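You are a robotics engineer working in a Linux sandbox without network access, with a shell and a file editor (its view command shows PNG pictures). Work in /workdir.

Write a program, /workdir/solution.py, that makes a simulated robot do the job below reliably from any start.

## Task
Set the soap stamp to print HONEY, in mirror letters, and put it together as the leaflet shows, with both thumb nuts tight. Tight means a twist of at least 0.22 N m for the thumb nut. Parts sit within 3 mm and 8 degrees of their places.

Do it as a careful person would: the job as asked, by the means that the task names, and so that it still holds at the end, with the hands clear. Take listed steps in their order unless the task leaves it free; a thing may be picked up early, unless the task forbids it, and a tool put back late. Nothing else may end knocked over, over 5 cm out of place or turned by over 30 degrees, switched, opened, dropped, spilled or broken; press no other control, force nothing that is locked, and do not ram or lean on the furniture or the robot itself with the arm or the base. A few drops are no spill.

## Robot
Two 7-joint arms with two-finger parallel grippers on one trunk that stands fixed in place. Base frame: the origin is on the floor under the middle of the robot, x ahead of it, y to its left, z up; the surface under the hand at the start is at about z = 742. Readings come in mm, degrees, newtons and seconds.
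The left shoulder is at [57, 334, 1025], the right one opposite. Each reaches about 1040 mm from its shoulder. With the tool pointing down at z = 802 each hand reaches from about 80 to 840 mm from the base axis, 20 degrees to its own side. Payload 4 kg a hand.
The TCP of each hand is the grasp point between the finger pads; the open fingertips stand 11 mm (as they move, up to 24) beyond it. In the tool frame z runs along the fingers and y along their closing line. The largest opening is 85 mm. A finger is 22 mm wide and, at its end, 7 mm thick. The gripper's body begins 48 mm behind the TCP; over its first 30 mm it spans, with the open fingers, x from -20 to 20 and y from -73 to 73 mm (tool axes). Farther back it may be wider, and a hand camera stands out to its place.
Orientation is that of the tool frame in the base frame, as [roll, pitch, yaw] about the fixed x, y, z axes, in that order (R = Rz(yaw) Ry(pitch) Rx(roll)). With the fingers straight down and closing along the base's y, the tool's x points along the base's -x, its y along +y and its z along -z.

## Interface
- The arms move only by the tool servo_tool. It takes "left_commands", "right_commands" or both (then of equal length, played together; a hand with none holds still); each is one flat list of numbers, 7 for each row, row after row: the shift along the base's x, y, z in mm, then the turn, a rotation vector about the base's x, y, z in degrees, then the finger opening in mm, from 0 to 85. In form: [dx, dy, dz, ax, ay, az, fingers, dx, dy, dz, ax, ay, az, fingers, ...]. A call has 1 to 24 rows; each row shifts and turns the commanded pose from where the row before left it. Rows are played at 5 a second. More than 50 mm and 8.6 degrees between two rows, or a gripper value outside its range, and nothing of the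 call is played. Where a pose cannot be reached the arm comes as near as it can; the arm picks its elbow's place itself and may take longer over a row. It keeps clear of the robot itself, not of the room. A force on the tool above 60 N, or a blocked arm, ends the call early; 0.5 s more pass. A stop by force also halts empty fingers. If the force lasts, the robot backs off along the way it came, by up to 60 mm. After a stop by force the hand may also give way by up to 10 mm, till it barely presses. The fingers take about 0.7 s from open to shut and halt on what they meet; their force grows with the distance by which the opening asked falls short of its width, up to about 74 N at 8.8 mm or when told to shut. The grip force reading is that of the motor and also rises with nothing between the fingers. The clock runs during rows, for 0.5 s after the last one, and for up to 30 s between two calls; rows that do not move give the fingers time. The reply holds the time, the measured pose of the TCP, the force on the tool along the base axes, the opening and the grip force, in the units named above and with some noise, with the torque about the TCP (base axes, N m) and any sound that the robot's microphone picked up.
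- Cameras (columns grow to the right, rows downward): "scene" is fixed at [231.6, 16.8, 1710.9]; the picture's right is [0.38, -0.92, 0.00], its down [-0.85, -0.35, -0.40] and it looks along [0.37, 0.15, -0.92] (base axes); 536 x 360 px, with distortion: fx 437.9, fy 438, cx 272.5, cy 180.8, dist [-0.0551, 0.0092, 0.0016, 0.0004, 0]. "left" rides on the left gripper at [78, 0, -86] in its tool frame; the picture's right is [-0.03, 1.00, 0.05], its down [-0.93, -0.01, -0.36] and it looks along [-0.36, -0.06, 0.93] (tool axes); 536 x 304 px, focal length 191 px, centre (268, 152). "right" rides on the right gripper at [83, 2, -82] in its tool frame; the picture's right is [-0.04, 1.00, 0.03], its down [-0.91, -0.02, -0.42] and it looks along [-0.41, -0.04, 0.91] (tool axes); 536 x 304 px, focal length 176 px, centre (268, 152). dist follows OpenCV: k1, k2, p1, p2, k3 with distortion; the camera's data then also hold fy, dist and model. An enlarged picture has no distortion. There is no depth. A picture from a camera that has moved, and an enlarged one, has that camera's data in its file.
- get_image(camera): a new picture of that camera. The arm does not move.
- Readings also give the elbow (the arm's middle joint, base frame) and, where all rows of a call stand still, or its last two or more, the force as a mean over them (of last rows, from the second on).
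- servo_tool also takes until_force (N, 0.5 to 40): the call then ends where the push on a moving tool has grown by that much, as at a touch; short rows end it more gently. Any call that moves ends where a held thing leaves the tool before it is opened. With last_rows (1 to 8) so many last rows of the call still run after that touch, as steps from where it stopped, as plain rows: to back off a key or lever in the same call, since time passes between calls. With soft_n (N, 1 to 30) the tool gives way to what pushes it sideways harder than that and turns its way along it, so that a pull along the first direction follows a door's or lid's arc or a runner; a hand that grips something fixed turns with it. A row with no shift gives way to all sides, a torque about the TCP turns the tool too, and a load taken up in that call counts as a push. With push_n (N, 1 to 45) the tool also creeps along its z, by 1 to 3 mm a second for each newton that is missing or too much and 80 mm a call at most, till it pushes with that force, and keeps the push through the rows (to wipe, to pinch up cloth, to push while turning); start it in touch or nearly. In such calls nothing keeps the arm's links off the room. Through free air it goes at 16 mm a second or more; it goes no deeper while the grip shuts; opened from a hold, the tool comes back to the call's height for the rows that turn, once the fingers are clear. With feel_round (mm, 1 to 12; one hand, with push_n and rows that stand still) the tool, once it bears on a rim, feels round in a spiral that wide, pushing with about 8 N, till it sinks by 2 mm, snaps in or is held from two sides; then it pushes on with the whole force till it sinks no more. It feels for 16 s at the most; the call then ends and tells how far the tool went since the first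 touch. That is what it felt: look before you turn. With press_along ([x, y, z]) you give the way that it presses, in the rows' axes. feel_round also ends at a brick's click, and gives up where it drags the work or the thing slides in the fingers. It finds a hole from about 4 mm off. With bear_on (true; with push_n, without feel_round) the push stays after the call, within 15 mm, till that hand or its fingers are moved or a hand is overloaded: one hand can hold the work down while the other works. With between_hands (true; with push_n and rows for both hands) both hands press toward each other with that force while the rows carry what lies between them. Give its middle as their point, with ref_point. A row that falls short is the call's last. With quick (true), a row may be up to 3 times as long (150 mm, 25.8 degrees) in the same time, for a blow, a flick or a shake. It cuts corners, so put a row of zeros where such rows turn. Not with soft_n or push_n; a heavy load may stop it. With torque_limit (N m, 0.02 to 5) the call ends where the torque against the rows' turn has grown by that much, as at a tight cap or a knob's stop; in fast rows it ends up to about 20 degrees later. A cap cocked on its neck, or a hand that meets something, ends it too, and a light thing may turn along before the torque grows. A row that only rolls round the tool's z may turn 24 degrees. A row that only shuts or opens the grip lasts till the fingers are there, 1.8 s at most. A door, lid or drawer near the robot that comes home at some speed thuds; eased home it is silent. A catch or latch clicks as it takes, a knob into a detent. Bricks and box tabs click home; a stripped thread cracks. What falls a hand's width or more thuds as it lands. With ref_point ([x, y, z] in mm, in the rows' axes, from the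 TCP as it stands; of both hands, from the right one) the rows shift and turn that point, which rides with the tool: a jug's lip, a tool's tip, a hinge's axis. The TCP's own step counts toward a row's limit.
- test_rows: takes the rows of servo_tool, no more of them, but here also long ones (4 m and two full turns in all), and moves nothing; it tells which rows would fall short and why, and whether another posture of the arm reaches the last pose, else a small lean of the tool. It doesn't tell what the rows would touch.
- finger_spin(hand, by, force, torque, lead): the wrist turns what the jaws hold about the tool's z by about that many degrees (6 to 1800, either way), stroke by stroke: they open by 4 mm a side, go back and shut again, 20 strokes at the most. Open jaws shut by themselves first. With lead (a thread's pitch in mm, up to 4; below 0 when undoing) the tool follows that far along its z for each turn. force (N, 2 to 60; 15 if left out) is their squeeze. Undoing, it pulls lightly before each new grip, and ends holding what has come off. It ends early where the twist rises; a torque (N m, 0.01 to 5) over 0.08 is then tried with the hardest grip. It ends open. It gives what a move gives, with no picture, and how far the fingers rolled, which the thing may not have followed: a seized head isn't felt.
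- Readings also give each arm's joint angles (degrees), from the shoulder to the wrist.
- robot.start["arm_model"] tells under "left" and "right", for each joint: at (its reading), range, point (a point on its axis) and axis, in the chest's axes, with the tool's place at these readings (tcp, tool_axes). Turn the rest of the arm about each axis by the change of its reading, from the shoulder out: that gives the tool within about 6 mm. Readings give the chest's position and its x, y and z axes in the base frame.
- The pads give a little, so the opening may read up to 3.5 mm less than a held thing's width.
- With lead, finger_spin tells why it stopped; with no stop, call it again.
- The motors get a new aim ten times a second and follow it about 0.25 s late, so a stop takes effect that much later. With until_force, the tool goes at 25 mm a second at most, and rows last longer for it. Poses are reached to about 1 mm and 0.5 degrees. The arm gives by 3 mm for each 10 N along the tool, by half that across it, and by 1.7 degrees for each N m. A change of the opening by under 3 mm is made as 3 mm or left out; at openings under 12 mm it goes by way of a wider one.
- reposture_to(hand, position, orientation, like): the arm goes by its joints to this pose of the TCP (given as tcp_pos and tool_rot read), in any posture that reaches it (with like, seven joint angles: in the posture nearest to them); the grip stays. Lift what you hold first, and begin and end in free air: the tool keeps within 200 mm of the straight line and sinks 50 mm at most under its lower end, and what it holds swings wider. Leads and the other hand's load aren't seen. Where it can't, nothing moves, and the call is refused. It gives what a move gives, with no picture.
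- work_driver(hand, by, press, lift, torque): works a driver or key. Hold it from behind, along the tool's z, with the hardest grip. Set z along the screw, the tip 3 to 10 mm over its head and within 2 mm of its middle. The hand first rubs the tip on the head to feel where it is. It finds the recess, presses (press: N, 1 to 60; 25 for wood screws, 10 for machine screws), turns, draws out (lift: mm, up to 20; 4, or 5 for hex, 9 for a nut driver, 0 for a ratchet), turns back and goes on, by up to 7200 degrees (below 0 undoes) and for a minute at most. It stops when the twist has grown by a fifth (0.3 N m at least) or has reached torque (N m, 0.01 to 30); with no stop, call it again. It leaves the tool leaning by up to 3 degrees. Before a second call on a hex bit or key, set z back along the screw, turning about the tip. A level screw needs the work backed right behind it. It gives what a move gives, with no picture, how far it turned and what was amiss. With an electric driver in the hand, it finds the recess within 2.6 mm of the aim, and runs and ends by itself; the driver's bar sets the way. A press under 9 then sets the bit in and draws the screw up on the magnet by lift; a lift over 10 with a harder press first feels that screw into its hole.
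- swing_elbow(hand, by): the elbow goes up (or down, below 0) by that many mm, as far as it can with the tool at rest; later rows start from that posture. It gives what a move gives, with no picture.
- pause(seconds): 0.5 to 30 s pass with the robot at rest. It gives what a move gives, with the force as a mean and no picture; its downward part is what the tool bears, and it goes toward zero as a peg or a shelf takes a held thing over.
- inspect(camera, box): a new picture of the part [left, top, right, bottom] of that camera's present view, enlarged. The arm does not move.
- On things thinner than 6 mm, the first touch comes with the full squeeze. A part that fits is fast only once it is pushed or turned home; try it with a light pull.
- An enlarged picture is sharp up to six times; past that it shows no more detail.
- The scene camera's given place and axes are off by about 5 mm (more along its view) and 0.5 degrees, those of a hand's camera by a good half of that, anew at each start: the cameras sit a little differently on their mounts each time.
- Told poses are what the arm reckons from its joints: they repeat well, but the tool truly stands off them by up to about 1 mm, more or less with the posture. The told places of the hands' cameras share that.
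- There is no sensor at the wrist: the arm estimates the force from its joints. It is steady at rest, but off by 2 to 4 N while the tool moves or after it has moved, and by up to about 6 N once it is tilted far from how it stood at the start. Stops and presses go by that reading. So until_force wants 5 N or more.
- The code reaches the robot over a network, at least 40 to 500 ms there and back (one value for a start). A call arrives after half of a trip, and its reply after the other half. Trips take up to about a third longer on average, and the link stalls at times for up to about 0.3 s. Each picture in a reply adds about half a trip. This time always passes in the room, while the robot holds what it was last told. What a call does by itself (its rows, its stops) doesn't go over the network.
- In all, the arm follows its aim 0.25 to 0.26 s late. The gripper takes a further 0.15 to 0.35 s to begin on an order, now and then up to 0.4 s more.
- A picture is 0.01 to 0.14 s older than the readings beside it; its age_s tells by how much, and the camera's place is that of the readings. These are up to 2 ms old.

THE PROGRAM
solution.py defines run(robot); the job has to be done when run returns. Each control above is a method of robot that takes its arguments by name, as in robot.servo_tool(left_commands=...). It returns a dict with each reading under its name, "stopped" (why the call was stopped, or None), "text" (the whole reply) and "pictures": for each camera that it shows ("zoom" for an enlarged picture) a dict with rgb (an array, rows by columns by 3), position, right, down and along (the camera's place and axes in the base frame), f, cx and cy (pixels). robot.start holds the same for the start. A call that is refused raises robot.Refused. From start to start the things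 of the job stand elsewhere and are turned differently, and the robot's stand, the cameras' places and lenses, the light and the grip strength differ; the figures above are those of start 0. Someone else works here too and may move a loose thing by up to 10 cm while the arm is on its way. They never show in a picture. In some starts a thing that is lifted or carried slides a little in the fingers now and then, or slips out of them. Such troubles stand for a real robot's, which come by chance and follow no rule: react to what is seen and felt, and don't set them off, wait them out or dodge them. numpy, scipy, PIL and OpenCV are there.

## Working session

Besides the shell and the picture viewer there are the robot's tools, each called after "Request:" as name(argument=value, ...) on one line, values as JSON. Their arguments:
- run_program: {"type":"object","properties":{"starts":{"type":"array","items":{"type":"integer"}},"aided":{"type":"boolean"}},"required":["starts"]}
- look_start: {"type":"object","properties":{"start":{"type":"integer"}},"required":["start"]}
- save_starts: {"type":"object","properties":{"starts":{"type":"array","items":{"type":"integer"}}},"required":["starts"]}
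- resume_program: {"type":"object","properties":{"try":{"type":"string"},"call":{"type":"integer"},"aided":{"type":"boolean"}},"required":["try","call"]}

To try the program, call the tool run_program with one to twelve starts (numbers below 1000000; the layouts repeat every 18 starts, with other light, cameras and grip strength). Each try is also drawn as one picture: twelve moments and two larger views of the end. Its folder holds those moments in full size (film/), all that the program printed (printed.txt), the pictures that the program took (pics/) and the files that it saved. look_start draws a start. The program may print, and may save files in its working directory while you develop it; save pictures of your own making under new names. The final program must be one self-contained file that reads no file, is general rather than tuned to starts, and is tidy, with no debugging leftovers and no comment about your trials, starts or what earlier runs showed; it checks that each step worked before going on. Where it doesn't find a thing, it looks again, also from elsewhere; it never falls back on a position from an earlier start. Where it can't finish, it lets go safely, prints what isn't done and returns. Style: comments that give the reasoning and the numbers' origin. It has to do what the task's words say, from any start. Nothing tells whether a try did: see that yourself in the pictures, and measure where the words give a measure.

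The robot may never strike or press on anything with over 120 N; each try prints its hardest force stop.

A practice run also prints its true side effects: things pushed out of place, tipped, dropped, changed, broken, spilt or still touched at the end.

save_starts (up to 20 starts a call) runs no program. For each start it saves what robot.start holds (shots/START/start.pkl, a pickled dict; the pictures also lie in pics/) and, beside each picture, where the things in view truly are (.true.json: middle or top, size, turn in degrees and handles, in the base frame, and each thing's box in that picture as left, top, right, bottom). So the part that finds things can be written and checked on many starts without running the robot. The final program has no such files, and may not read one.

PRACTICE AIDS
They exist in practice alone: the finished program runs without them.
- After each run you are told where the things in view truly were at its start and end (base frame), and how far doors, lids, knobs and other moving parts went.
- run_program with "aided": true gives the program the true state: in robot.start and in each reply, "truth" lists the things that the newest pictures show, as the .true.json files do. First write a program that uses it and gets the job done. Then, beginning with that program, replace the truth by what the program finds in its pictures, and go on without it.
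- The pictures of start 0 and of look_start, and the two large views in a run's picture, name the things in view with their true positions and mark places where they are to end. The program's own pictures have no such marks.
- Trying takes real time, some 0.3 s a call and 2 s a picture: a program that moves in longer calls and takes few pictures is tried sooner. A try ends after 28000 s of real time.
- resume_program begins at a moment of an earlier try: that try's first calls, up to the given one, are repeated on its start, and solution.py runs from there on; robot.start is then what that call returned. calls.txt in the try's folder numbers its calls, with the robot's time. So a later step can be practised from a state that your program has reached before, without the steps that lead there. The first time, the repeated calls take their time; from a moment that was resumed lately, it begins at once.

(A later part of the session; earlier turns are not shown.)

Request:
run_program(starts=[12,13,14,15,16,17], aided=true)

```text
start 12: the program ran to its end; ended at 173 s after 168 calls; force stops 0; side effects: none; picture: runs/011_start12/film.png
truly, at the start (base frame, mm): stamp base middle [669.0, 132.0, 771.0], turned -97.0 degrees; brass letter h block middle [761.0, 386.0, 747.0], turned 15.0 degrees; brass letter o block middle [740.0, 272.0, 758.0], turned 121.0 degrees; brass letter n block middle [505.0, 373.0, 747.0], turned 19.0 degrees; brass letter e block middle [684.0, 265.0, 758.0], turned -98.0 degrees; brass letter y block middle [584.0, 188.0, 751.0], turned 4.0 degrees; window clamp middle [753.0, -123.0, 764.0], turned 100.0 degrees; black spacer middle [599.0, -73.0, 754.0], turned 87.0 degrees; red bar guide middle [674.0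, -72.0, 758.0], turned 178.0 degrees; black spacer middle [780.0, 23.0, 747.0], turned 112.0 degrees; red bar guide middle [610.0, -146.0, 758.0], turned -169.0 degrees; thumb nut middle [621.0, 2.0, 748.0], turned 81.0 degrees; thumb nut middle [621.0, -218.0, 756.0], turned -8.0 degrees; brass letter l block middle [590.0, 331.0, 767.0], turned 108.0 degrees; fittings board middle [681.0, -127.0, 749.0], turned -91.0 degrees; brass letter k block middle [577.0, 371.0, 767.0], turned -72.0 degrees
truly, at the end (base frame, mm): stamp base middle [669.0, 132.0, 771.0], turned -97.0 degrees; brass letter h block middle [761.0, 386.0, 747.0], turned 15.0 degrees; brass letter o block middle [740.0, 272.0, 758.0], turned 121.0 degrees; brass letter n block middle [505.0, 373.0, 747.0], turned 19.0 degrees; brass letter e block middle [684.0, 265.0, 758.0], turned -98.0 degrees; brass letter y block middle [584.0, 188.0, 751.0], turned 4.0 degrees; window clamp middle [753.0, -123.0, 764.0], turned 100.0 degrees; black spacer middle [599.0, -73.0, 754.0], turned 87.0 degrees; red bar guide middle [674.0, -72.0, 758.0], turned 178.0 degrees; black spacer middle [780.0, 23.0, 747.0], turned 112.0 degrees; red bar guide middle [610.0, -146.0, 758.0], turned -169.0 degrees; thumb nut middle [621.0, 2.0, 748.0], turned 81.0 degrees; thumb nut middle [621.0, -218.0, 756.0], turned -8.0 degrees; brass letter k block middle [577.0, 371.0, 767.0], turned -72.0 degrees; brass letter l block middle [590.0, 331.0, 767.0], turned 108.0 degrees; type board middle [628.0, 365.0, 748.0], turned -72.0 degrees

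start 13: the program crashed; ended at 12 s after 1 calls; force stops 0; side effects: none; picture: runs/011_start13/film.png
truly, at the start (base frame, mm): stamp base middle [633.0, -138.0, 771.0], turned -177.0 degrees; brass letter h block middle [809.0, 41.0, 758.0], turned 100.0 degrees; brass letter o block middle [808.0, 89.0, 758.0], turned -6.0 degrees; brass letter n block middle [631.0, 98.0, 766.0], turned -106.0 degrees; brass letter e block middle [665.0, 24.0, 751.0], turned -13.0 degrees; brass letter y block middle [823.0, 151.0, 758.0], turned 149.0 degrees; window clamp middle [719.0, -331.0, 765.0], turned 103.0 degrees; black spacer middle [553.0, -283.0, 755.0], turned -134.0 degrees; red bar guide middle [647.0, -283.0, 758.0], turned -74.0 degrees; black spacer middle [584.0, -349.0, 755.0], turned -38.0 degrees; red bar guide middle [631.0, -396.0, 758.0], turned -67.0 degrees; thumb nut middle [574.0, -230.0, 756.0], turned 109.0 degrees; thumb nut middle [582.0, -420.0, 756.0], turned -94.0 degrees; brass letter l block middle [646.0, 136.0, 766.0], turned 69.0 degrees; brass letter k block middle [660.0, 174.0, 766.0], turned -111.0 degrees; type board middle [696.0, 139.0, 748.0], turned -111.0 degrees
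truly, at the end (base frame, mm): stamp base middle [633.0, -138.0, 771.0], turned -177.0 degrees; brass letter h block middle [809.0, 41.0, 758.0], turned 100.0 degrees; brass letter o block middle [808.0, 89.0, 758.0], turned -6.0 degrees; brass letter n block middle [631.0, 98.0, 766.0], turned -106.0 degrees; brass letter e block middle [665.0, 24.0, 751.0], turned -13.0 degrees; brass letter y block middle [823.0, 151.0, 758.0], turned 149.0 degrees; window clamp middle [719.0, -331.0, 765.0], turned 103.0 degrees; black spacer middle [553.0, -283.0, 755.0], turned -134.0 degrees; red bar guide middle [647.0, -283.0, 758.0], turned -74.0 degrees; black spacer middle [584.0, -349.0, 755.0], turned -38.0 degrees; red bar guide middle [631.0, -396.0, 758.0], turned -67.0 degrees; thumb nut middle [574.0, -230.0, 756.0], turned 109.0 degrees; thumb nut middle [582.0, -420.0, 756.0], turned -94.0 degrees; fittings board middle [650.0, -326.0, 750.0], turned -89.0 degrees; brass letter k block middle [660.0, 174.0, 766.0], turned -111.0 degrees; brass letter l block middle [646.0, 136.0, 766.0], turned 69.0 degrees
Traceback (most recent call last):
  File "solution.py", line 1090, in run
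    try: _run(_R)
         ~~~~^^^^
  File "solution.py", line 1049, in run
    Bench(robot).survey()
    ~~~~~~~~~~~~~~~~~~~^^
  File "solution.py", line 987, in survey
    self.park(arm)
    ~~~~~~~~~^^^^^
  File "solution.py", line 971, in park
    self.fly(arm, T)
    ~~~~~~~~^^^^^^^^
  File "solution.py", line 966, in fly
    arm.swing(T, joints)
    ~~~~~~~~~^^^^^^^^^^^
  File "solution.py", line 731, in swing
    raise Setback(f"the {self.name} arm did not arrive ({reply['stopped']})")
<run_path>.Setback: the left arm did not arrive (None)

start 14: the program ran to its end; ended at 171 s after 171 calls; force stops 0; side effects: none; picture: runs/011_start14/film.png
truly, at the start (base frame, mm): stamp base middle [602.0, 92.0, 774.0], turned 172.0 degrees; brass letter h block middle [660.0, 158.0, 752.0], turned -135.0 degrees; brass letter o block middle [721.0, 282.0, 762.0], turned 74.0 degrees; brass letter n block middle [547.0, 242.0, 770.0], turned 81.0 degrees; brass letter e block middle [710.0, 337.0, 762.0], turned -159.0 degrees; brass letter y block middle [580.0, 189.0, 762.0], turned 161.0 degrees; window clamp middle [664.0, -189.0, 772.0], turned 85.0 degrees; black spacer middle [534.0, -129.0, 760.0], turned -134.0 degrees; red bar guide middle [592.0, -133.0, 763.0], turned -125.0 degrees; black spacer middle [513.0, -236.0, 760.0], turned -139.0 degrees; red bar guide middle [568.0, -259.0, 763.0], turned -129.0 degrees; thumb nut middle [569.0, -189.0, 761.0], turned -172.0 degrees; thumb nut middle [497.0, -276.0, 761.0], turned 3.0 degrees; brass letter l block middle [553.0, 281.0, 770.0], turned 81.0 degrees; brass letter k block middle [559.0, 320.0, 770.0], turned -99.0 degrees; type board middle [600.0, 294.0, 753.0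], turned -99.0 degrees
truly, at the end (base frame, mm): stamp base middle [602.0, 92.0, 774.0], turned 172.0 degrees; brass letter h block middle [660.0, 158.0, 752.0], turned -135.0 degrees; brass letter o block middle [721.0, 282.0, 762.0], turned 74.0 degrees; brass letter n block middle [547.0, 242.0, 770.0], turned 81.0 degrees; brass letter e block middle [710.0, 337.0, 762.0], turned -159.0 degrees; brass letter y block middle [580.0, 189.0, 762.0], turned 161.0 degrees; window clamp middle [664.0, -189.0, 772.0], turned 85.0 degrees; black spacer middle [534.0, -129.0, 760.0], turned -134.0 degrees; red bar guide middle [592.0, -133.0, 763.0], turned -125.0 degrees; black spacer middle [513.0, -236.0, 760.0], turned -139.0 degrees; red bar guide middle [568.0, -259.0, 763.0], turned -129.0 degrees; thumb nut middle [569.0, -189.0, 761.0], turned -172.0 degrees; thumb nut middle [497.0, -276.0, 761.0], turned 3.0 degrees; brass letter k block middle [559.0, 320.0, 770.0], turned -99.0 degrees; brass letter l block middle [553.0, 281.0, 770.0], turned 81.0 degrees; type board middle [600.0, 294.0, 753.0], turned -99.0 degrees

start 15: the program ran to its end; ended at 108 s after 167 calls; force stops 0; side effects: none; picture: runs/011_start15/film.png
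truly, at the start (base frame, mm): stamp base middle [541.0, 79.0, 777.0], turned 149.0 degrees; brass letter h block middle [712.0, 317.0, 764.0], turned 148.0 degrees; brass letter o block middle [720.0, 358.0, 754.0], turned -24.0 degrees; brass letter n block middle [567.0, 233.0, 764.0], turned 38.0 degrees; brass letter e block middle [675.0, 217.0, 764.0], turned 104.0 degrees; brass letter y block middle [637.0, 349.0, 772.0], turned 79.0 degrees; window clamp middle [658.0, -112.0, 773.0], turned -78.0 degrees; black spacer middle [713.0, -56.0, 754.0], turned 131.0 degrees; red bar guide middle [561.0, -90.0, 765.0], turned -115.0 degrees; black spacer middle [714.0, -132.0, 754.0], turned -8.0 degrees; red bar guide middle [580.0, -157.0, 765.0], turned -44.0 degrees; thumb nut middle [506.0, -83.0, 763.0], turned -118.0 degrees; thumb nut middle [495.0, -204.0, 763.0], turned -23.0 degrees; fittings board middle [584.0, -132.0, 757.0], turned -80.0 degrees; brass letter l block middle [552.0, 345.0, 772.0], turned 79.0 degrees; brass letter k block middle [559.0, 383.0, 772.0], turned -101.0 degrees
truly, at the end (base frame, mm): stamp base middle [541.0, 79.0, 777.0], turned 149.0 degrees; brass letter h block middle [712.0, 317.0, 764.0], turned 148.0 degrees; brass letter o block middle [720.0, 358.0, 754.0], turned -24.0 degrees; brass letter n block middle [567.0, 233.0, 764.0], turned 38.0 degrees; brass letter e block middle [675.0, 217.0, 764.0], turned 104.0 degrees; brass letter y block middle [637.0, 349.0, 772.0], turned 79.0 degrees; window clamp middle [658.0, -112.0, 773.0], turned -78.0 degrees; black spacer middle [713.0, -56.0, 754.0], turned 131.0 degrees; red bar guide middle [561.0, -90.0, 765.0], turned -115.0 degrees; black spacer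 middle [714.0, -132.0, 754.0], turned -8.0 degrees; red bar guide middle [580.0, -157.0, 765.0], turned -44.0 degrees; thumb nut middle [506.0, -83.0, 763.0], turned -118.0 degrees; thumb nut middle [495.0, -204.0, 763.0], turned -23.0 degrees; brass letter k block middle [559.0, 383.0, 772.0], turned -101.0 degrees; brass letter l block middle [552.0, 345.0, 772.0], turned 79.0 degrees; type board middle [599.0, 356.0, 755.0], turned -101.0 degrees

start 16: the program ran to its end; ended at 124 s after 164 calls; force stops 0; side effects: none; picture: runs/011_start16/film.png
truly, at the start (base frame, mm): stamp base middle [585.0, 59.0, 771.0], turned -157.0 degrees; brass letter h block middle [723.0, 330.0, 759.0], turned -175.0 degrees; brass letter o block middle [600.0, 161.0, 759.0], turned -160.0 degrees; brass letter n block middle [539.0, 185.0, 759.0], turned -129.0 degrees; brass letter e block middle [705.0, 274.0, 759.0], turned 27.0 degrees; brass letter y block middle [729.0, 206.0, 759.0], turned 20.0 degrees; window clamp middle [713.0, -178.0, 768.0], turned -106.0 degrees; black spacer middle [564.0, -120.0, 756.0], turned 5.0 degrees; red bar guide middle [655.0, -124.0, 760.0], turned 93.0 degrees; black spacer middle [537.0, -180.0, 756.0], turned 36.0 degrees; red bar guide middle [627.0, -237.0, 760.0], turned -85.0 degrees; thumb nut middle [643.0, -68.0, 758.0], turned -65.0 degrees; thumb nut middle [750.0, -191.0, 758.0], turned 20.0 degrees; brass letter l block middle [551.0, 260.0, 766.0], turned 86.0 degrees; brass letter k block middle [553.0, 298.0, 766.0], turned -94.0 degrees; fittings board middle [649.0, -178.0, 752.0], turned -105.0 degrees
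truly, at the end (base frame, mm): stamp base middle [585.0, 59.0, 771.0], turned -157.0 degrees; brass letter h block middle [723.0, 330.0, 759.0], turned -175.0 degrees; brass letter o block middle [600.0, 161.0, 759.0], turned -160.0 degrees; brass letter n block middle [539.0, 185.0, 759.0], turned -129.0 degrees; brass letter e block middle [705.0, 274.0, 759.0], turned 27.0 degrees; brass letter y block middle [729.0, 206.0, 759.0], turned 20.0 degrees; window clamp middle [713.0, -178.0, 768.0], turned -106.0 degrees; black spacer middle [564.0, -120.0, 756.0], turned 5.0 degrees; red bar guide middle [655.0, -124.0, 760.0], turned 93.0 degrees; black spacer middle [537.0, -180.0, 756.0], turned 36.0 degrees; red bar guide middle [627.0, -237.0, 760.0], turned -85.0 degrees; thumb nut middle [643.0, -68.0, 758.0], turned -65.0 degrees; thumb nut middle [750.0, -191.0, 758.0], turned 20.0 degrees; brass letter k block middle [553.0, 298.0, 766.0], turned -94.0 degrees; brass letter l block middle [551.0, 260.0, 766.0], turned 86.0 degrees; type board middle [595.0, 277.0, 750.0], turned -94.0 degrees

start 17: the program ran to its end; ended at 163 s after 168 calls; force stops 0; side effects: none; picture: runs/011_start17/film.png
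truly, at the start (base frame, mm): stamp base middle [719.0, 186.0, 763.0], turned -41.0 degrees; brass letter h block middle [511.0, 353.0, 739.0], turned 5.0 degrees; brass letter o block middle [714.0, 324.0, 750.0], turned -65.0 degrees; brass letter n block middle [646.0, 309.0, 750.0], turned 25.0 degrees; brass letter e block middle [581.0, 481.0, 758.0], turned 97.0 degrees; brass letter y block middle [758.0, 438.0, 750.0], turned -45.0 degrees; window clamp middle [714.0, -19.0, 756.0], turned 92.0 degrees; black spacer middle [788.0, 4.0, 738.0], turned -158.0 degrees; red bar guide middle [642.0, 32.0, 750.0], turned 176.0 degrees; black spacer middle [625.0, -35.0, 746.0], turned -169.0 degrees; red bar guide middle [626.0, -85.0, 750.0], turned 151.0 degrees; thumb nut middle [597.0, 44.0, 748.0], turned 102.0 degrees; thumb nut middle [577.0, -14.0, 748.0], turned 6.0 degrees; brass letter l block middle [591.0, 398.0, 758.0], turned 97.0 degrees; brass letter k block middle [586.0, 439.0, 758.0], turned -83.0 degrees; fittings board middle [660.0, -41.0, 741.0], turned -86.0 degrees
truly, at the end (base frame, mm): stamp base middle [719.0, 186.0, 763.0], turned -41.0 degrees; brass letter h block middle [511.0, 353.0, 739.0], turned 5.0 degrees; brass letter o block middle [714.0, 324.0, 750.0], turned -65.0 degrees; brass letter n block middle [646.0, 309.0, 750.0], turned 25.0 degrees; brass letter e block middle [581.0, 481.0, 758.0], turned 97.0 degrees; brass letter y block middle [758.0, 438.0, 750.0], turned -45.0 degrees; window clamp middle [714.0, -19.0, 756.0], turned 92.0 degrees; black spacer middle [788.0, 4.0, 738.0], turned -158.0 degrees; red bar guide middle [642.0, 32.0, 750.0], turned 176.0 degrees; black spacer middle [625.0, -35.0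, 746.0], turned -169.0 degrees; red bar guide middle [626.0, -85.0, 750.0], turned 151.0 degrees; thumb nut middle [597.0, 44.0, 748.0], turned 102.0 degrees; thumb nut middle [577.0, -14.0, 748.0], turned 6.0 degrees; brass letter k block middle [586.0, 439.0, 758.0], turned -83.0 degrees; brass letter l block middle [591.0, 398.0, 758.0], turned 97.0 degrees; type board middle [636.0, 425.0, 740.0], turned -82.0 degrees
```

```bash
cd /workdir; cat runs/011_start1{2,3,7}/log.txt; du -sh runs/011_start12/*
```

```text
[168 172] STOCK table 740.0 size 1.044
    base [669.  131.9 771.3] y83.5 t0.0 s0.00
    leaflet [932.8 231.4 883.1] y-0.5 t0.0 s0.32
    tboard [628.6 365.6 746.7] y-72.4 t0.0 s0.46
    fboard [ 681.2 -127.2  748.3] y-91.2 t0.0 s0.52
    clamp [ 753.7 -122.6  763.6] y-79.9 t0.0 s0.44
    guide [673.6 -72.4 757.8] y177.5 t1.5 s0.76
    guide [ 609.9 -146.6  758.4] y-169.1 t2.4 s0.65
    nut [621.3   2.  746.8] y19.3 t0.8 s0.78
    nut [ 621.1 -218.2  755.4] y18.5 t2.5 s0.63
    spacer [780.5  22.8 745.4] y2.0 t0.6 s0.71
    spacer [599.5 -73.4 754.2] y1.0 t1.2 s0.62
    block [761.1 385.9 746.4] y-23.4 t91.5 s0.55
    Y [584.  187.9 750.6] y3.6 t90.0 s0.55
    O [740.6 272.3 757.4] y120.9 t0.7 s0.54
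    block [505.4 373.2 746.5] y-134.3 t91.4 s0.50
    E [683.9 265.1 757. ] y-97.5 t0.8 s0.46
    L [590.4 331.  765.3] y108.4 t0.9 s0.41
    K [577.9 370.9 765.1] y-71.9 t1.9 s0.38
[168 172] END real 243 cpu 78
[1 12] END real 6 cpu 1
[168 163] STOCK table 732.5 size 1.045
    base [719.4 186.4 763.9] y-41.2 t0.0 s0.00
    leaflet [947.5 276.2 869.4] y3.8 t0.0 s0.34
    tboard [636.3 424.7 739. ] y-82.4 t0.0 s0.38
    fboard [651.  -41.6 739.8] y-175.8 t0.0 s0.44
    clamp [714.5 -19.2 756.3] y-87.9 t0.0 s0.55
    guide [641.6  31.8 750. ] y175.8 t0.4 s0.71
    guide [626.3 -85.7 750.7] y150.9 t0.4 s0.70
    nut [596.9  43.9 747.1] y9.8 t1.4 s0.74
    nut [577.3 -14.4 747. ] y5.1 t1.3 s0.70
    spacer [788.6   3.7 737.9] y0.3 t1.5 s0.75
    spacer [624.9 -34.8 746. ] y0.5 t1.2 s0.60
    O [714.7 324.2 749.6] y115.1 t0.5 s0.54
    N [646.5 309.1 749.4] y24.9 t0.2 s0.50
    Y [758.4 437.9 749.4] y-44.7 t0.3 s0.47
    block [510.9 353.4 739.1] y-74.7 t89.6 s0.46
    K [586.3 439.  757.6] y-83.7 t0.1 s0.30
    L [591.7 397.4 757.5] y96.5 t0.2 s0.30
    E [580.8 480.6 757.8] y97.5 t1.0 s0.25
[168 163] END real 255 cpu 89
4.0K	runs/011_start12/calls.txt
3.0M	runs/011_start12/film
1.5M	runs/011_start12/film.png
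4.0K	runs/011_start12/log.txt
27M	runs/011_start12/pics
0	runs/011_start12/printed.txt
26M	runs/011_start12/rec.pkl
56K	runs/011_start12/solution.py
```

```bash
cd /workdir && ls -la . src dev tools runs | head -120
```

```text
.:
total 96
drwxr-xr-x  9 agent agent  4096 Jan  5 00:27 .
drwxr-xr-x 22 root  root   4096 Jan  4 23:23 ..
drwxr-xr-x  2 agent agent  4096 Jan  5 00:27 dev
drwxr-xr-x  2 agent agent  4096 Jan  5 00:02 pics
drwxr-xr-x 26 agent agent  4096 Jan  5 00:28 runs
drwxr-xr-x 60 agent agent  4096 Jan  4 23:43 shots
-rw-r--r--  1 agent agent 54656 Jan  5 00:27 solution.py
drwxr-xr-x  2 agent agent  4096 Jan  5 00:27 src
drwxr-xr-x  3 agent agent  4096 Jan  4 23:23 start0
drwxr-xr-x  2 agent agent  4096 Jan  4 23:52 tools

dev:
total 172
drwxr-xr-x 2 agent agent  4096 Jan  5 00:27 .
drwxr-xr-x 9 agent agent  4096 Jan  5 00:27 ..
-rw-r--r-- 1 agent agent  6642 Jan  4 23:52 collect.py
-rw-r--r-- 1 agent agent 41277 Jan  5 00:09 gt.pkl
-rw-r--r-- 1 agent agent   588 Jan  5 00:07 h1.py
-rw-r--r-- 1 agent agent  2537 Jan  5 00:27 hooks.py
-rw-r--r-- 1 agent agent  1266 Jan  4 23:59 leaf.pkl
-rw-r--r-- 1 agent agent   765 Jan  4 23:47 m1.py
-rw-r--r-- 1 agent agent  1127 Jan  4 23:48 m2.py
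-rw-r--r-- 1 agent agent   981 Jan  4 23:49 m3.py
-rw-r--r-- 1 agent agent  2481 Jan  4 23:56 m4.py
-rw-r--r-- 1 agent agent  1016 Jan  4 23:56 m5.py
-rw-r--r-- 1 agent agent  2116 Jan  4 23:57 m6.py
-rw-r--r-- 1 agent agent  1978 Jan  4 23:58 m7.py
-rw-r--r-- 1 agent agent  6994 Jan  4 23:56 meas.py
-rw-r--r-- 1 agent agent  1811 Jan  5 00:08 o1.py
-rw-r--r-- 1 agent agent  1459 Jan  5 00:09 o2.py
-rw-r--r-- 1 agent agent  1091 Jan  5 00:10 o3.py
-rw-r--r-- 1 agent agent   609 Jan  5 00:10 o4.py
-rw-r--r-- 1 agent agent  1466 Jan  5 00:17 o5.py
-rw-r--r-- 1 agent agent   856 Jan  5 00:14 o6.py
-rw-r--r-- 1 agent agent  1020 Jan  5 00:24 o7.py
-rw-r--r-- 1 agent agent  2581 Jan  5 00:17 off.py
-rw-r--r-- 1 agent agent   755 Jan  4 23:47 x0.pkl
-rw-r--r-- 1 agent agent   838 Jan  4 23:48 x1.pkl
-rw-r--r-- 1 agent agent   895 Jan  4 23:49 x2.pkl
-rw-r--r-- 1 agent agent  4150 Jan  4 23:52 x_arm.py
-rw-r--r-- 1 agent agent   834 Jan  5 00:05 x_hand.py
-rw-r--r-- 1 agent agent    42 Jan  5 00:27 x_survey.py
-rw-r--r-- 1 agent agent  2183 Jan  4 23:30 xlib.py

runs:
total 104
drwxr-xr-x 26 agent agent 4096 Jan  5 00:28 .
drwxr-xr-x  9 agent agent 4096 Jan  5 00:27 ..
drwxr-xr-x  4 agent agent 4096 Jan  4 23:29 002_start0
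drwxr-xr-x  4 agent agent 4096 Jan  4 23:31 003_start0
drwxr-xr-x  4 agent agent 4096 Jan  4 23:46 006_start0
drwxr-xr-x  4 agent agent 4096 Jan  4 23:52 007_start1
drwxr-xr-x  4 agent agent 4096 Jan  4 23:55 008_start10
drwxr-xr-x  4 agent agent 4096 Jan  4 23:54 008_start11
drwxr-xr-x  4 agent agent 4096 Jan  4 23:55 008_start18
drwxr-xr-x  4 agent agent 4096 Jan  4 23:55 008_start19
drwxr-xr-x  4 agent agent 4096 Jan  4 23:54 008_start2
drwxr-xr-x  4 agent agent 4096 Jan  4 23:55 008_start3
drwxr-xr-x  4 agent agent 4096 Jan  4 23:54 008_start4
drwxr-xr-x  4 agent agent 4096 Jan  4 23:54 008_start5
drwxr-xr-x  4 agent agent 4096 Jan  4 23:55 008_start6
drwxr-xr-x  4 agent agent 4096 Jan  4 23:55 008_start7
drwxr-xr-x  4 agent agent 4096 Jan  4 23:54 008_start8
drwxr-xr-x  4 agent agent 4096 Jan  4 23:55 008_start9
drwxr-xr-x  4 agent agent 4096 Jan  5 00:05 009_start0
drwxr-xr-x  4 agent agent 4096 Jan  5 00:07 010_start0
drwxr-xr-x  4 agent agent 4096 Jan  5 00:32 011_start12
drwxr-xr-x  4 agent agent 4096 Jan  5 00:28 011_start13
drwxr-xr-x  4 agent agent 4096 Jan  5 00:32 011_start14
drwxr-xr-x  4 agent agent 4096 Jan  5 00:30 011_start15
drwxr-xr-x  4 agent agent 4096 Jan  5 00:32 011_start16
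drwxr-xr-x  4 agent agent 4096 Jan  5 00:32 011_start17

src:
total 72
drwxr-xr-x 2 agent agent  4096 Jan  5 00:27 .
drwxr-xr-x 9 agent agent  4096 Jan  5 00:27 ..
-rw-r--r-- 1 agent agent  1957 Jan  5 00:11 10_geometry.py
-rw-r--r-- 1 agent agent  7663 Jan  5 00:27 20_shapes.py
-rw-r--r-- 1 agent agent 12453 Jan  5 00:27 30_vision.py
-rw-r--r-- 1 agent agent  8628 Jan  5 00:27 40_finding.py
-rw-r--r-- 1 agent agent  7822 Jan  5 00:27 50_arm.py
-rw-r--r-- 1 agent agent  6923 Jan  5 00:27 60_planning.py
-rw-r--r-- 1 agent agent  6631 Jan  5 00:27 70_bench.py

tools:
total 24
drwxr-xr-x 2 agent agent 4096 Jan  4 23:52 .
drwxr-xr-x 9 agent agent 4096 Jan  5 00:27 ..
-rw-r--r-- 1 agent agent  631 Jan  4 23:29 mont.py
-rw-r--r-- 1 agent agent  707 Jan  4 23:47 ortho.py
-rw-r--r-- 1 agent agent  370 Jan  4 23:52 showlog.py
-rw-r--r-- 1 agent agent  654 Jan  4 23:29 tr.py
```

```bash
cd /workdir && cat src/10_geometry.py src/20_shapes.py
```

```text
import collections
import copy
import functools
import itertools

import cv2
import numpy as np
from numpy.linalg import inv, norm
from scipy import ndimage, stats
from scipy.spatial import ConvexHull, distance
from scipy.spatial.transform import Rotation

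# ---------------------------------------------------------------------------
# Poses (4 x 4 matrices; mm and degrees)
# ---------------------------------------------------------------------------

X, Y, Z = np.eye(3)


def pose(shift=(0, 0, 0), turn=(0, 0, 0)):
    """Pose from a position and a rotation vector."""
    T = np.eye(4)
    T[:3, :3] = cv2.Rodrigues(np.radians(np.array(turn, float)))[0]
    T[:3, 3] = shift
    return T


def turned(turn):
    return pose(turn=turn)


def frame(origin, x, z):
    """Pose with the given z axis, and its x axis as near to x as can be."""
    T = pose(origin)
    y = unit(np.cross(z, x))
    T[:3, :3] = np.c_[np.cross(y, unit(z)), y, unit(z)]
    return T


def unit(v):
    return v / (norm(v, axis=-1, keepdims=True) + 1e-12)


def carry(T, points):
    return np.asarray(points, float) @ T[:3, :3].T + T[:3, 3]


def step_between(a, b):
    """Shift and turn (base axes) that lead from pose a to pose b."""
    turn = Rotation.from_matrix(b[:3, :3] @ a[:3, :3].T).as_rotvec(degrees=True)
    return np.r_[b[:3, 3] - a[:3, 3], turn]


def stepped(T, step):
    """Pose T after a shift and a turn about its own origin (base axes)."""
    out = turned(step[3:6]) @ T
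    out[:3, 3] = T[:3, 3] + step[:3]
    return out


def raised(T, height):
    return pose(Z * height) @ T


def angle(a, b):
    return np.degrees(np.arccos(np.clip(unit(a) @ unit(b), -1, 1)))


def heading(v):
    return np.degrees(np.arctan2(v[1], v[0]))


def wrap(degrees):
    return (degrees + 180) % 360 - 180


def fingers_down(position, yaw):
    """Tool pose; at yaw 0 the hand's camera is on the robot's side."""
    return pose(position, Z * yaw) @ turned(Y * 180)


# ---------------------------------------------------------------------------
# Shapes. All measures were taken from enlarged pictures, for a base 200 mm
# long; the kit's actual size is one common factor, found anew on the base.
# ---------------------------------------------------------------------------

BLACK, BRASS, RED, BLUE, GREY = range(5)


def ring(x, radius, z, corners=24):
    a = np.arange(corners) * 2 * np.pi / corners
    return np.c_[x + radius * np.cos(a), radius * np.sin(a), np.full(corners, z)]


def oblong(x, half_x, half_y, z):
    return np.array([[-1, -1, 0], [1, -1, 0], [1, 1, 0], [-1, 1, 0]]) * [half_x, half_y, 0] + [x, 0, z]


def box(xs, ys, zs, chamfer=0):
    """Corners of a box; a single number n stands for the span from -n to n."""
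    corners = np.array(list(itertools.product(*[(-s, s) if np.isscalar(s) else s for s in (xs, ys, zs)])))
    inward = np.sign(corners.mean(0) - corners) * chamfer
    return np.unique(np.vstack([corners + inward * (1 - axis) for axis in (X, Y, Z)]), axis=0)


def drum(x, radius, bottom, top, chamfer=0, corners=24):
    levels = {(radius - chamfer, bottom), (radius, bottom + chamfer), (radius, top - chamfer), (radius - chamfer, top)}
    return np.vstack([ring(x, r, z, corners) for r, z in sorted(levels)])


def dotted(a, b, spacing):
    count = max(1, round(norm(b - a) / spacing))
    return a + np.outer((np.arange(count) + 0.5) / count, b - a)


class Shape:
    """Convex solids (colour, corners) and marks (polygons, such as the rims of holes).

    edges: rows of point, direction and the normals of the two faces that meet there.
    skin: rows of point and normal, evenly spread over the solids; colours goes with it.
    """

    def __init__(self, solids, marks=(), spacing=1.5):
        self.corners = np.vstack([corners for _, corners in solids])
        self.middle = (self.corners.min(0) + self.corners.max(0)) / 2
        self.radius = norm(self.corners - self.middle, axis=1).max()
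        self.planes, edges, skin = [], [], {}
        for colour, corners in solids:
            hull = ConvexHull(corners)
            normals = hull.equations[:, :3]
            self.planes.append(np.unique(hull.equations.round(5), axis=0))
            for i, triangle in enumerate([] if colour is None else corners[hull.simplices]):
                for k, j in enumerate(hull.neighbors[i]):
                    a, b = np.delete(triangle, k, axis=0)
                    if j > i and normals[i] @ normals[j] < 0.999:
                        edges += [(p, unit(b - a), normals[i], normals[j]) for p in dotted(a, b, spacing)]
                for end in dotted(*triangle[1:], spacing):
                    for p in dotted(triangle[0], end, spacing):
                        skin[tuple(p // (2 * spacing))] = (p, normals[i]), colour
        for mark in marks:
            for a, b in zip(mark, np.roll(mark, 1, axis=0)):
                edges += [(p, unit(b - a), Z, -Z) for p in dotted(a, b, spacing)]
        self.edges = np.array(edges)
        self.skin, self.colours = map(np.array, zip(*skin.values()))


STUD_X, STUD_TOP, POCKET_PITCH, BASE_TOP = 74, 60, 15, 20
STUDS = [(GREY, drum(x, 4, BASE_TOP - 2, STUD_TOP, 1)) for x in (-STUD_X, STUD_X)]
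POCKETS = [oblong(i * POCKET_PITCH, 6.25 - c, 8.25 - c, BASE_TOP - c) for i in range(-2, 3) for c in (0, 1)]
BASE = Shape([(GREY, box(100, 40, (0, BASE_TOP), 1))] + STUDS, POCKETS, 2)
BASE_DETAILS = Shape(STUDS, POCKETS, 1.2)  # truer to fit than the base's outline, whose chamfer is hard to see
BLOCK = Shape([(BRASS, box(5, 7, (0, 9), 0.5)), (BRASS, box(7, 11, (8, 21), 0.8)),
               (BLACK, box(6.5, 8, (20, 33), 0.5)), (None, box(5.2, 6.9, (32, 35)))])
SPACER = Shape([(BLACK, drum(0, 10, 0, 13, 0.5))], [ring(0, 5, z) for z in (0, 13)])
CLAMP = Shape([(GREY, box(95, 25, (0, 6), 0.5))]
              + [(GREY, box((46 * i, 90 * i), (18.3 * j, 24.6 * j), (5, 11), 0.5)) for i in (-1, 1) for j in (-1, 1)],
              [mark for z in (0, 6) for mark in (oblong(0, 38.9, 9.5, z), ring(-STUD_X, 5, z), ring(STUD_X, 5, z))], 2)
GUIDE = Shape([(RED, box((-36, 12), 18, (0, 11), 0.5)), (RED, box((-36, -30), 18, (0, 20), 0.5))],
              [ring(0, 5, z) for z in (0, 11)])
NUT = Shape([(BRASS, drum(0, 15, 5, 16, 0.5, corners=12)), (BRASS, drum(0, 9, 0, 6))],
            [ring(0, 4.3, z) for z in (0, 16)])
FITTINGS_BOARD = Shape([(BLUE, box(112, 117.5, (0, 8)))]
                       + [(BLUE, box((53 * i, 63 * i), (30, 90), (7, 20))) for i in (-1, 1)], spacing=4)
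TYPE_BOARD = Shape([(BLUE, box(90, 85, (0, 8))), (BLUE, box(86, 77, (7, 16)))], spacing=4)
LEAFLET = Shape([(GREY, carry(pose(Z * 4, Y * -60), box((0, 308), 215, (-4, 0)))), (GREY, box((0, 205), 215, (0, 4)))],
                spacing=8)


class Thing:
    """A shape at a pose."""

    def __init__(self, shape, T, size=1.0):
        self.shape, self.T, self.size = shape, T, size
        self.letter, self.score = None, 0.0

    def moved(self, T):
        other = copy.copy(self)
        other.T = T
        return other

    def placing(self):
        return self.T * [self.size, self.size, self.size, 1]

    def at(self, local):
        """The pose of a frame that is given in the shape's own measures."""
        return pose(carry(self.placing(), local[:3, 3]) - carry(self.T, local[:3, 3])) @ self.T @ local

    def corners(self):
        return carry(self.placing(), self.shape.corners)

    def middle(self):
        return carry(self.placing(), self.shape.middle)

    def gap(self, points):
        """About how far each point lies outside the thing (below 0: inside)."""
        local = carry(inv(self.placing()), points)
        return np.min([(local @ p[:, :3].T + p[:, 3]).max(-1) for p in self.shape.planes], axis=0) * self.size

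    def hides(self, points, eye):
        """Which of the points' lines of sight pass through the thing."""
        back = inv(self.placing())
        points, eye = carry(back, points), carry(back, eye)
        hidden = np.zeros(len(points), bool)
        for p in self.shape.planes:
            closing = p[:, :3] @ (eye - points).T + 1e-9
            crossing = -(p[:, :3] @ points.T + p[:, 3:] + 0.05) / closing
            enters = np.where(closing < 0, crossing, 0).max(0, initial=0)
            hidden |= enters < np.where(closing > 0, crossing, 1).min(0, initial=1)
        return hidden


def pad_layer(inner, outer):
    """A slice of the finger pad: 21.8 x 37.4 mm, the tip's corners rounded by 4.7."""
    bow = [(6.21 + 4.7 * np.cos(a), 4.7 * np.sin(a) - 4.7) for a in np.linspace(0, np.pi / 2, 6)]
    return np.array([(side * x, y, z) for x, z in bow + [(10.91, -37.35)] for side in (-1, 1) for y in (inner, outer)])


# A finger's origin is at the tip of its gripping face; its y points outward.
PAD = Shape([(BLACK, pad_layer(-0.08, 1.49)), (GREY, pad_layer(0, 6.55))], spacing=1.2)
KNUCKLE = Shape([(BLACK, box(7.5, (6, 13.5), (-40, -6))), (BLACK, box(15, (2, 22), (-50, -36))),
                 (BLACK, box(20, (2, 33), (-62, -44)))], spacing=3)
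PALM = Shape([(BLACK, box(20, 68, (-100, -48))), (BLACK, drum(0, 38, -170, -99, corners=12)),
              (BLACK, box((-55, -30), 16, (-118, -80))), (GREY, box((0, 78), 44, (-161, -137))),
              (BLACK, box((58, 102), 20, (-116, -77), 6)), (GREY, drum(0, 48, -350, -170, corners=12))], spacing=6)


def fingertip(opening):
    """How far the tips stand beyond the TCP: each finger swings on a link 57.5 mm long."""
    return np.sqrt(57.49 ** 2 - (opening / 2 - 5.7) ** 2) - 33.4


def fingers(shape, T, opening):
    return [Thing(shape, T @ turned(Z * turn) @ pose([0, opening / 2, fingertip(opening)])) for turn in (0, 180)]
```

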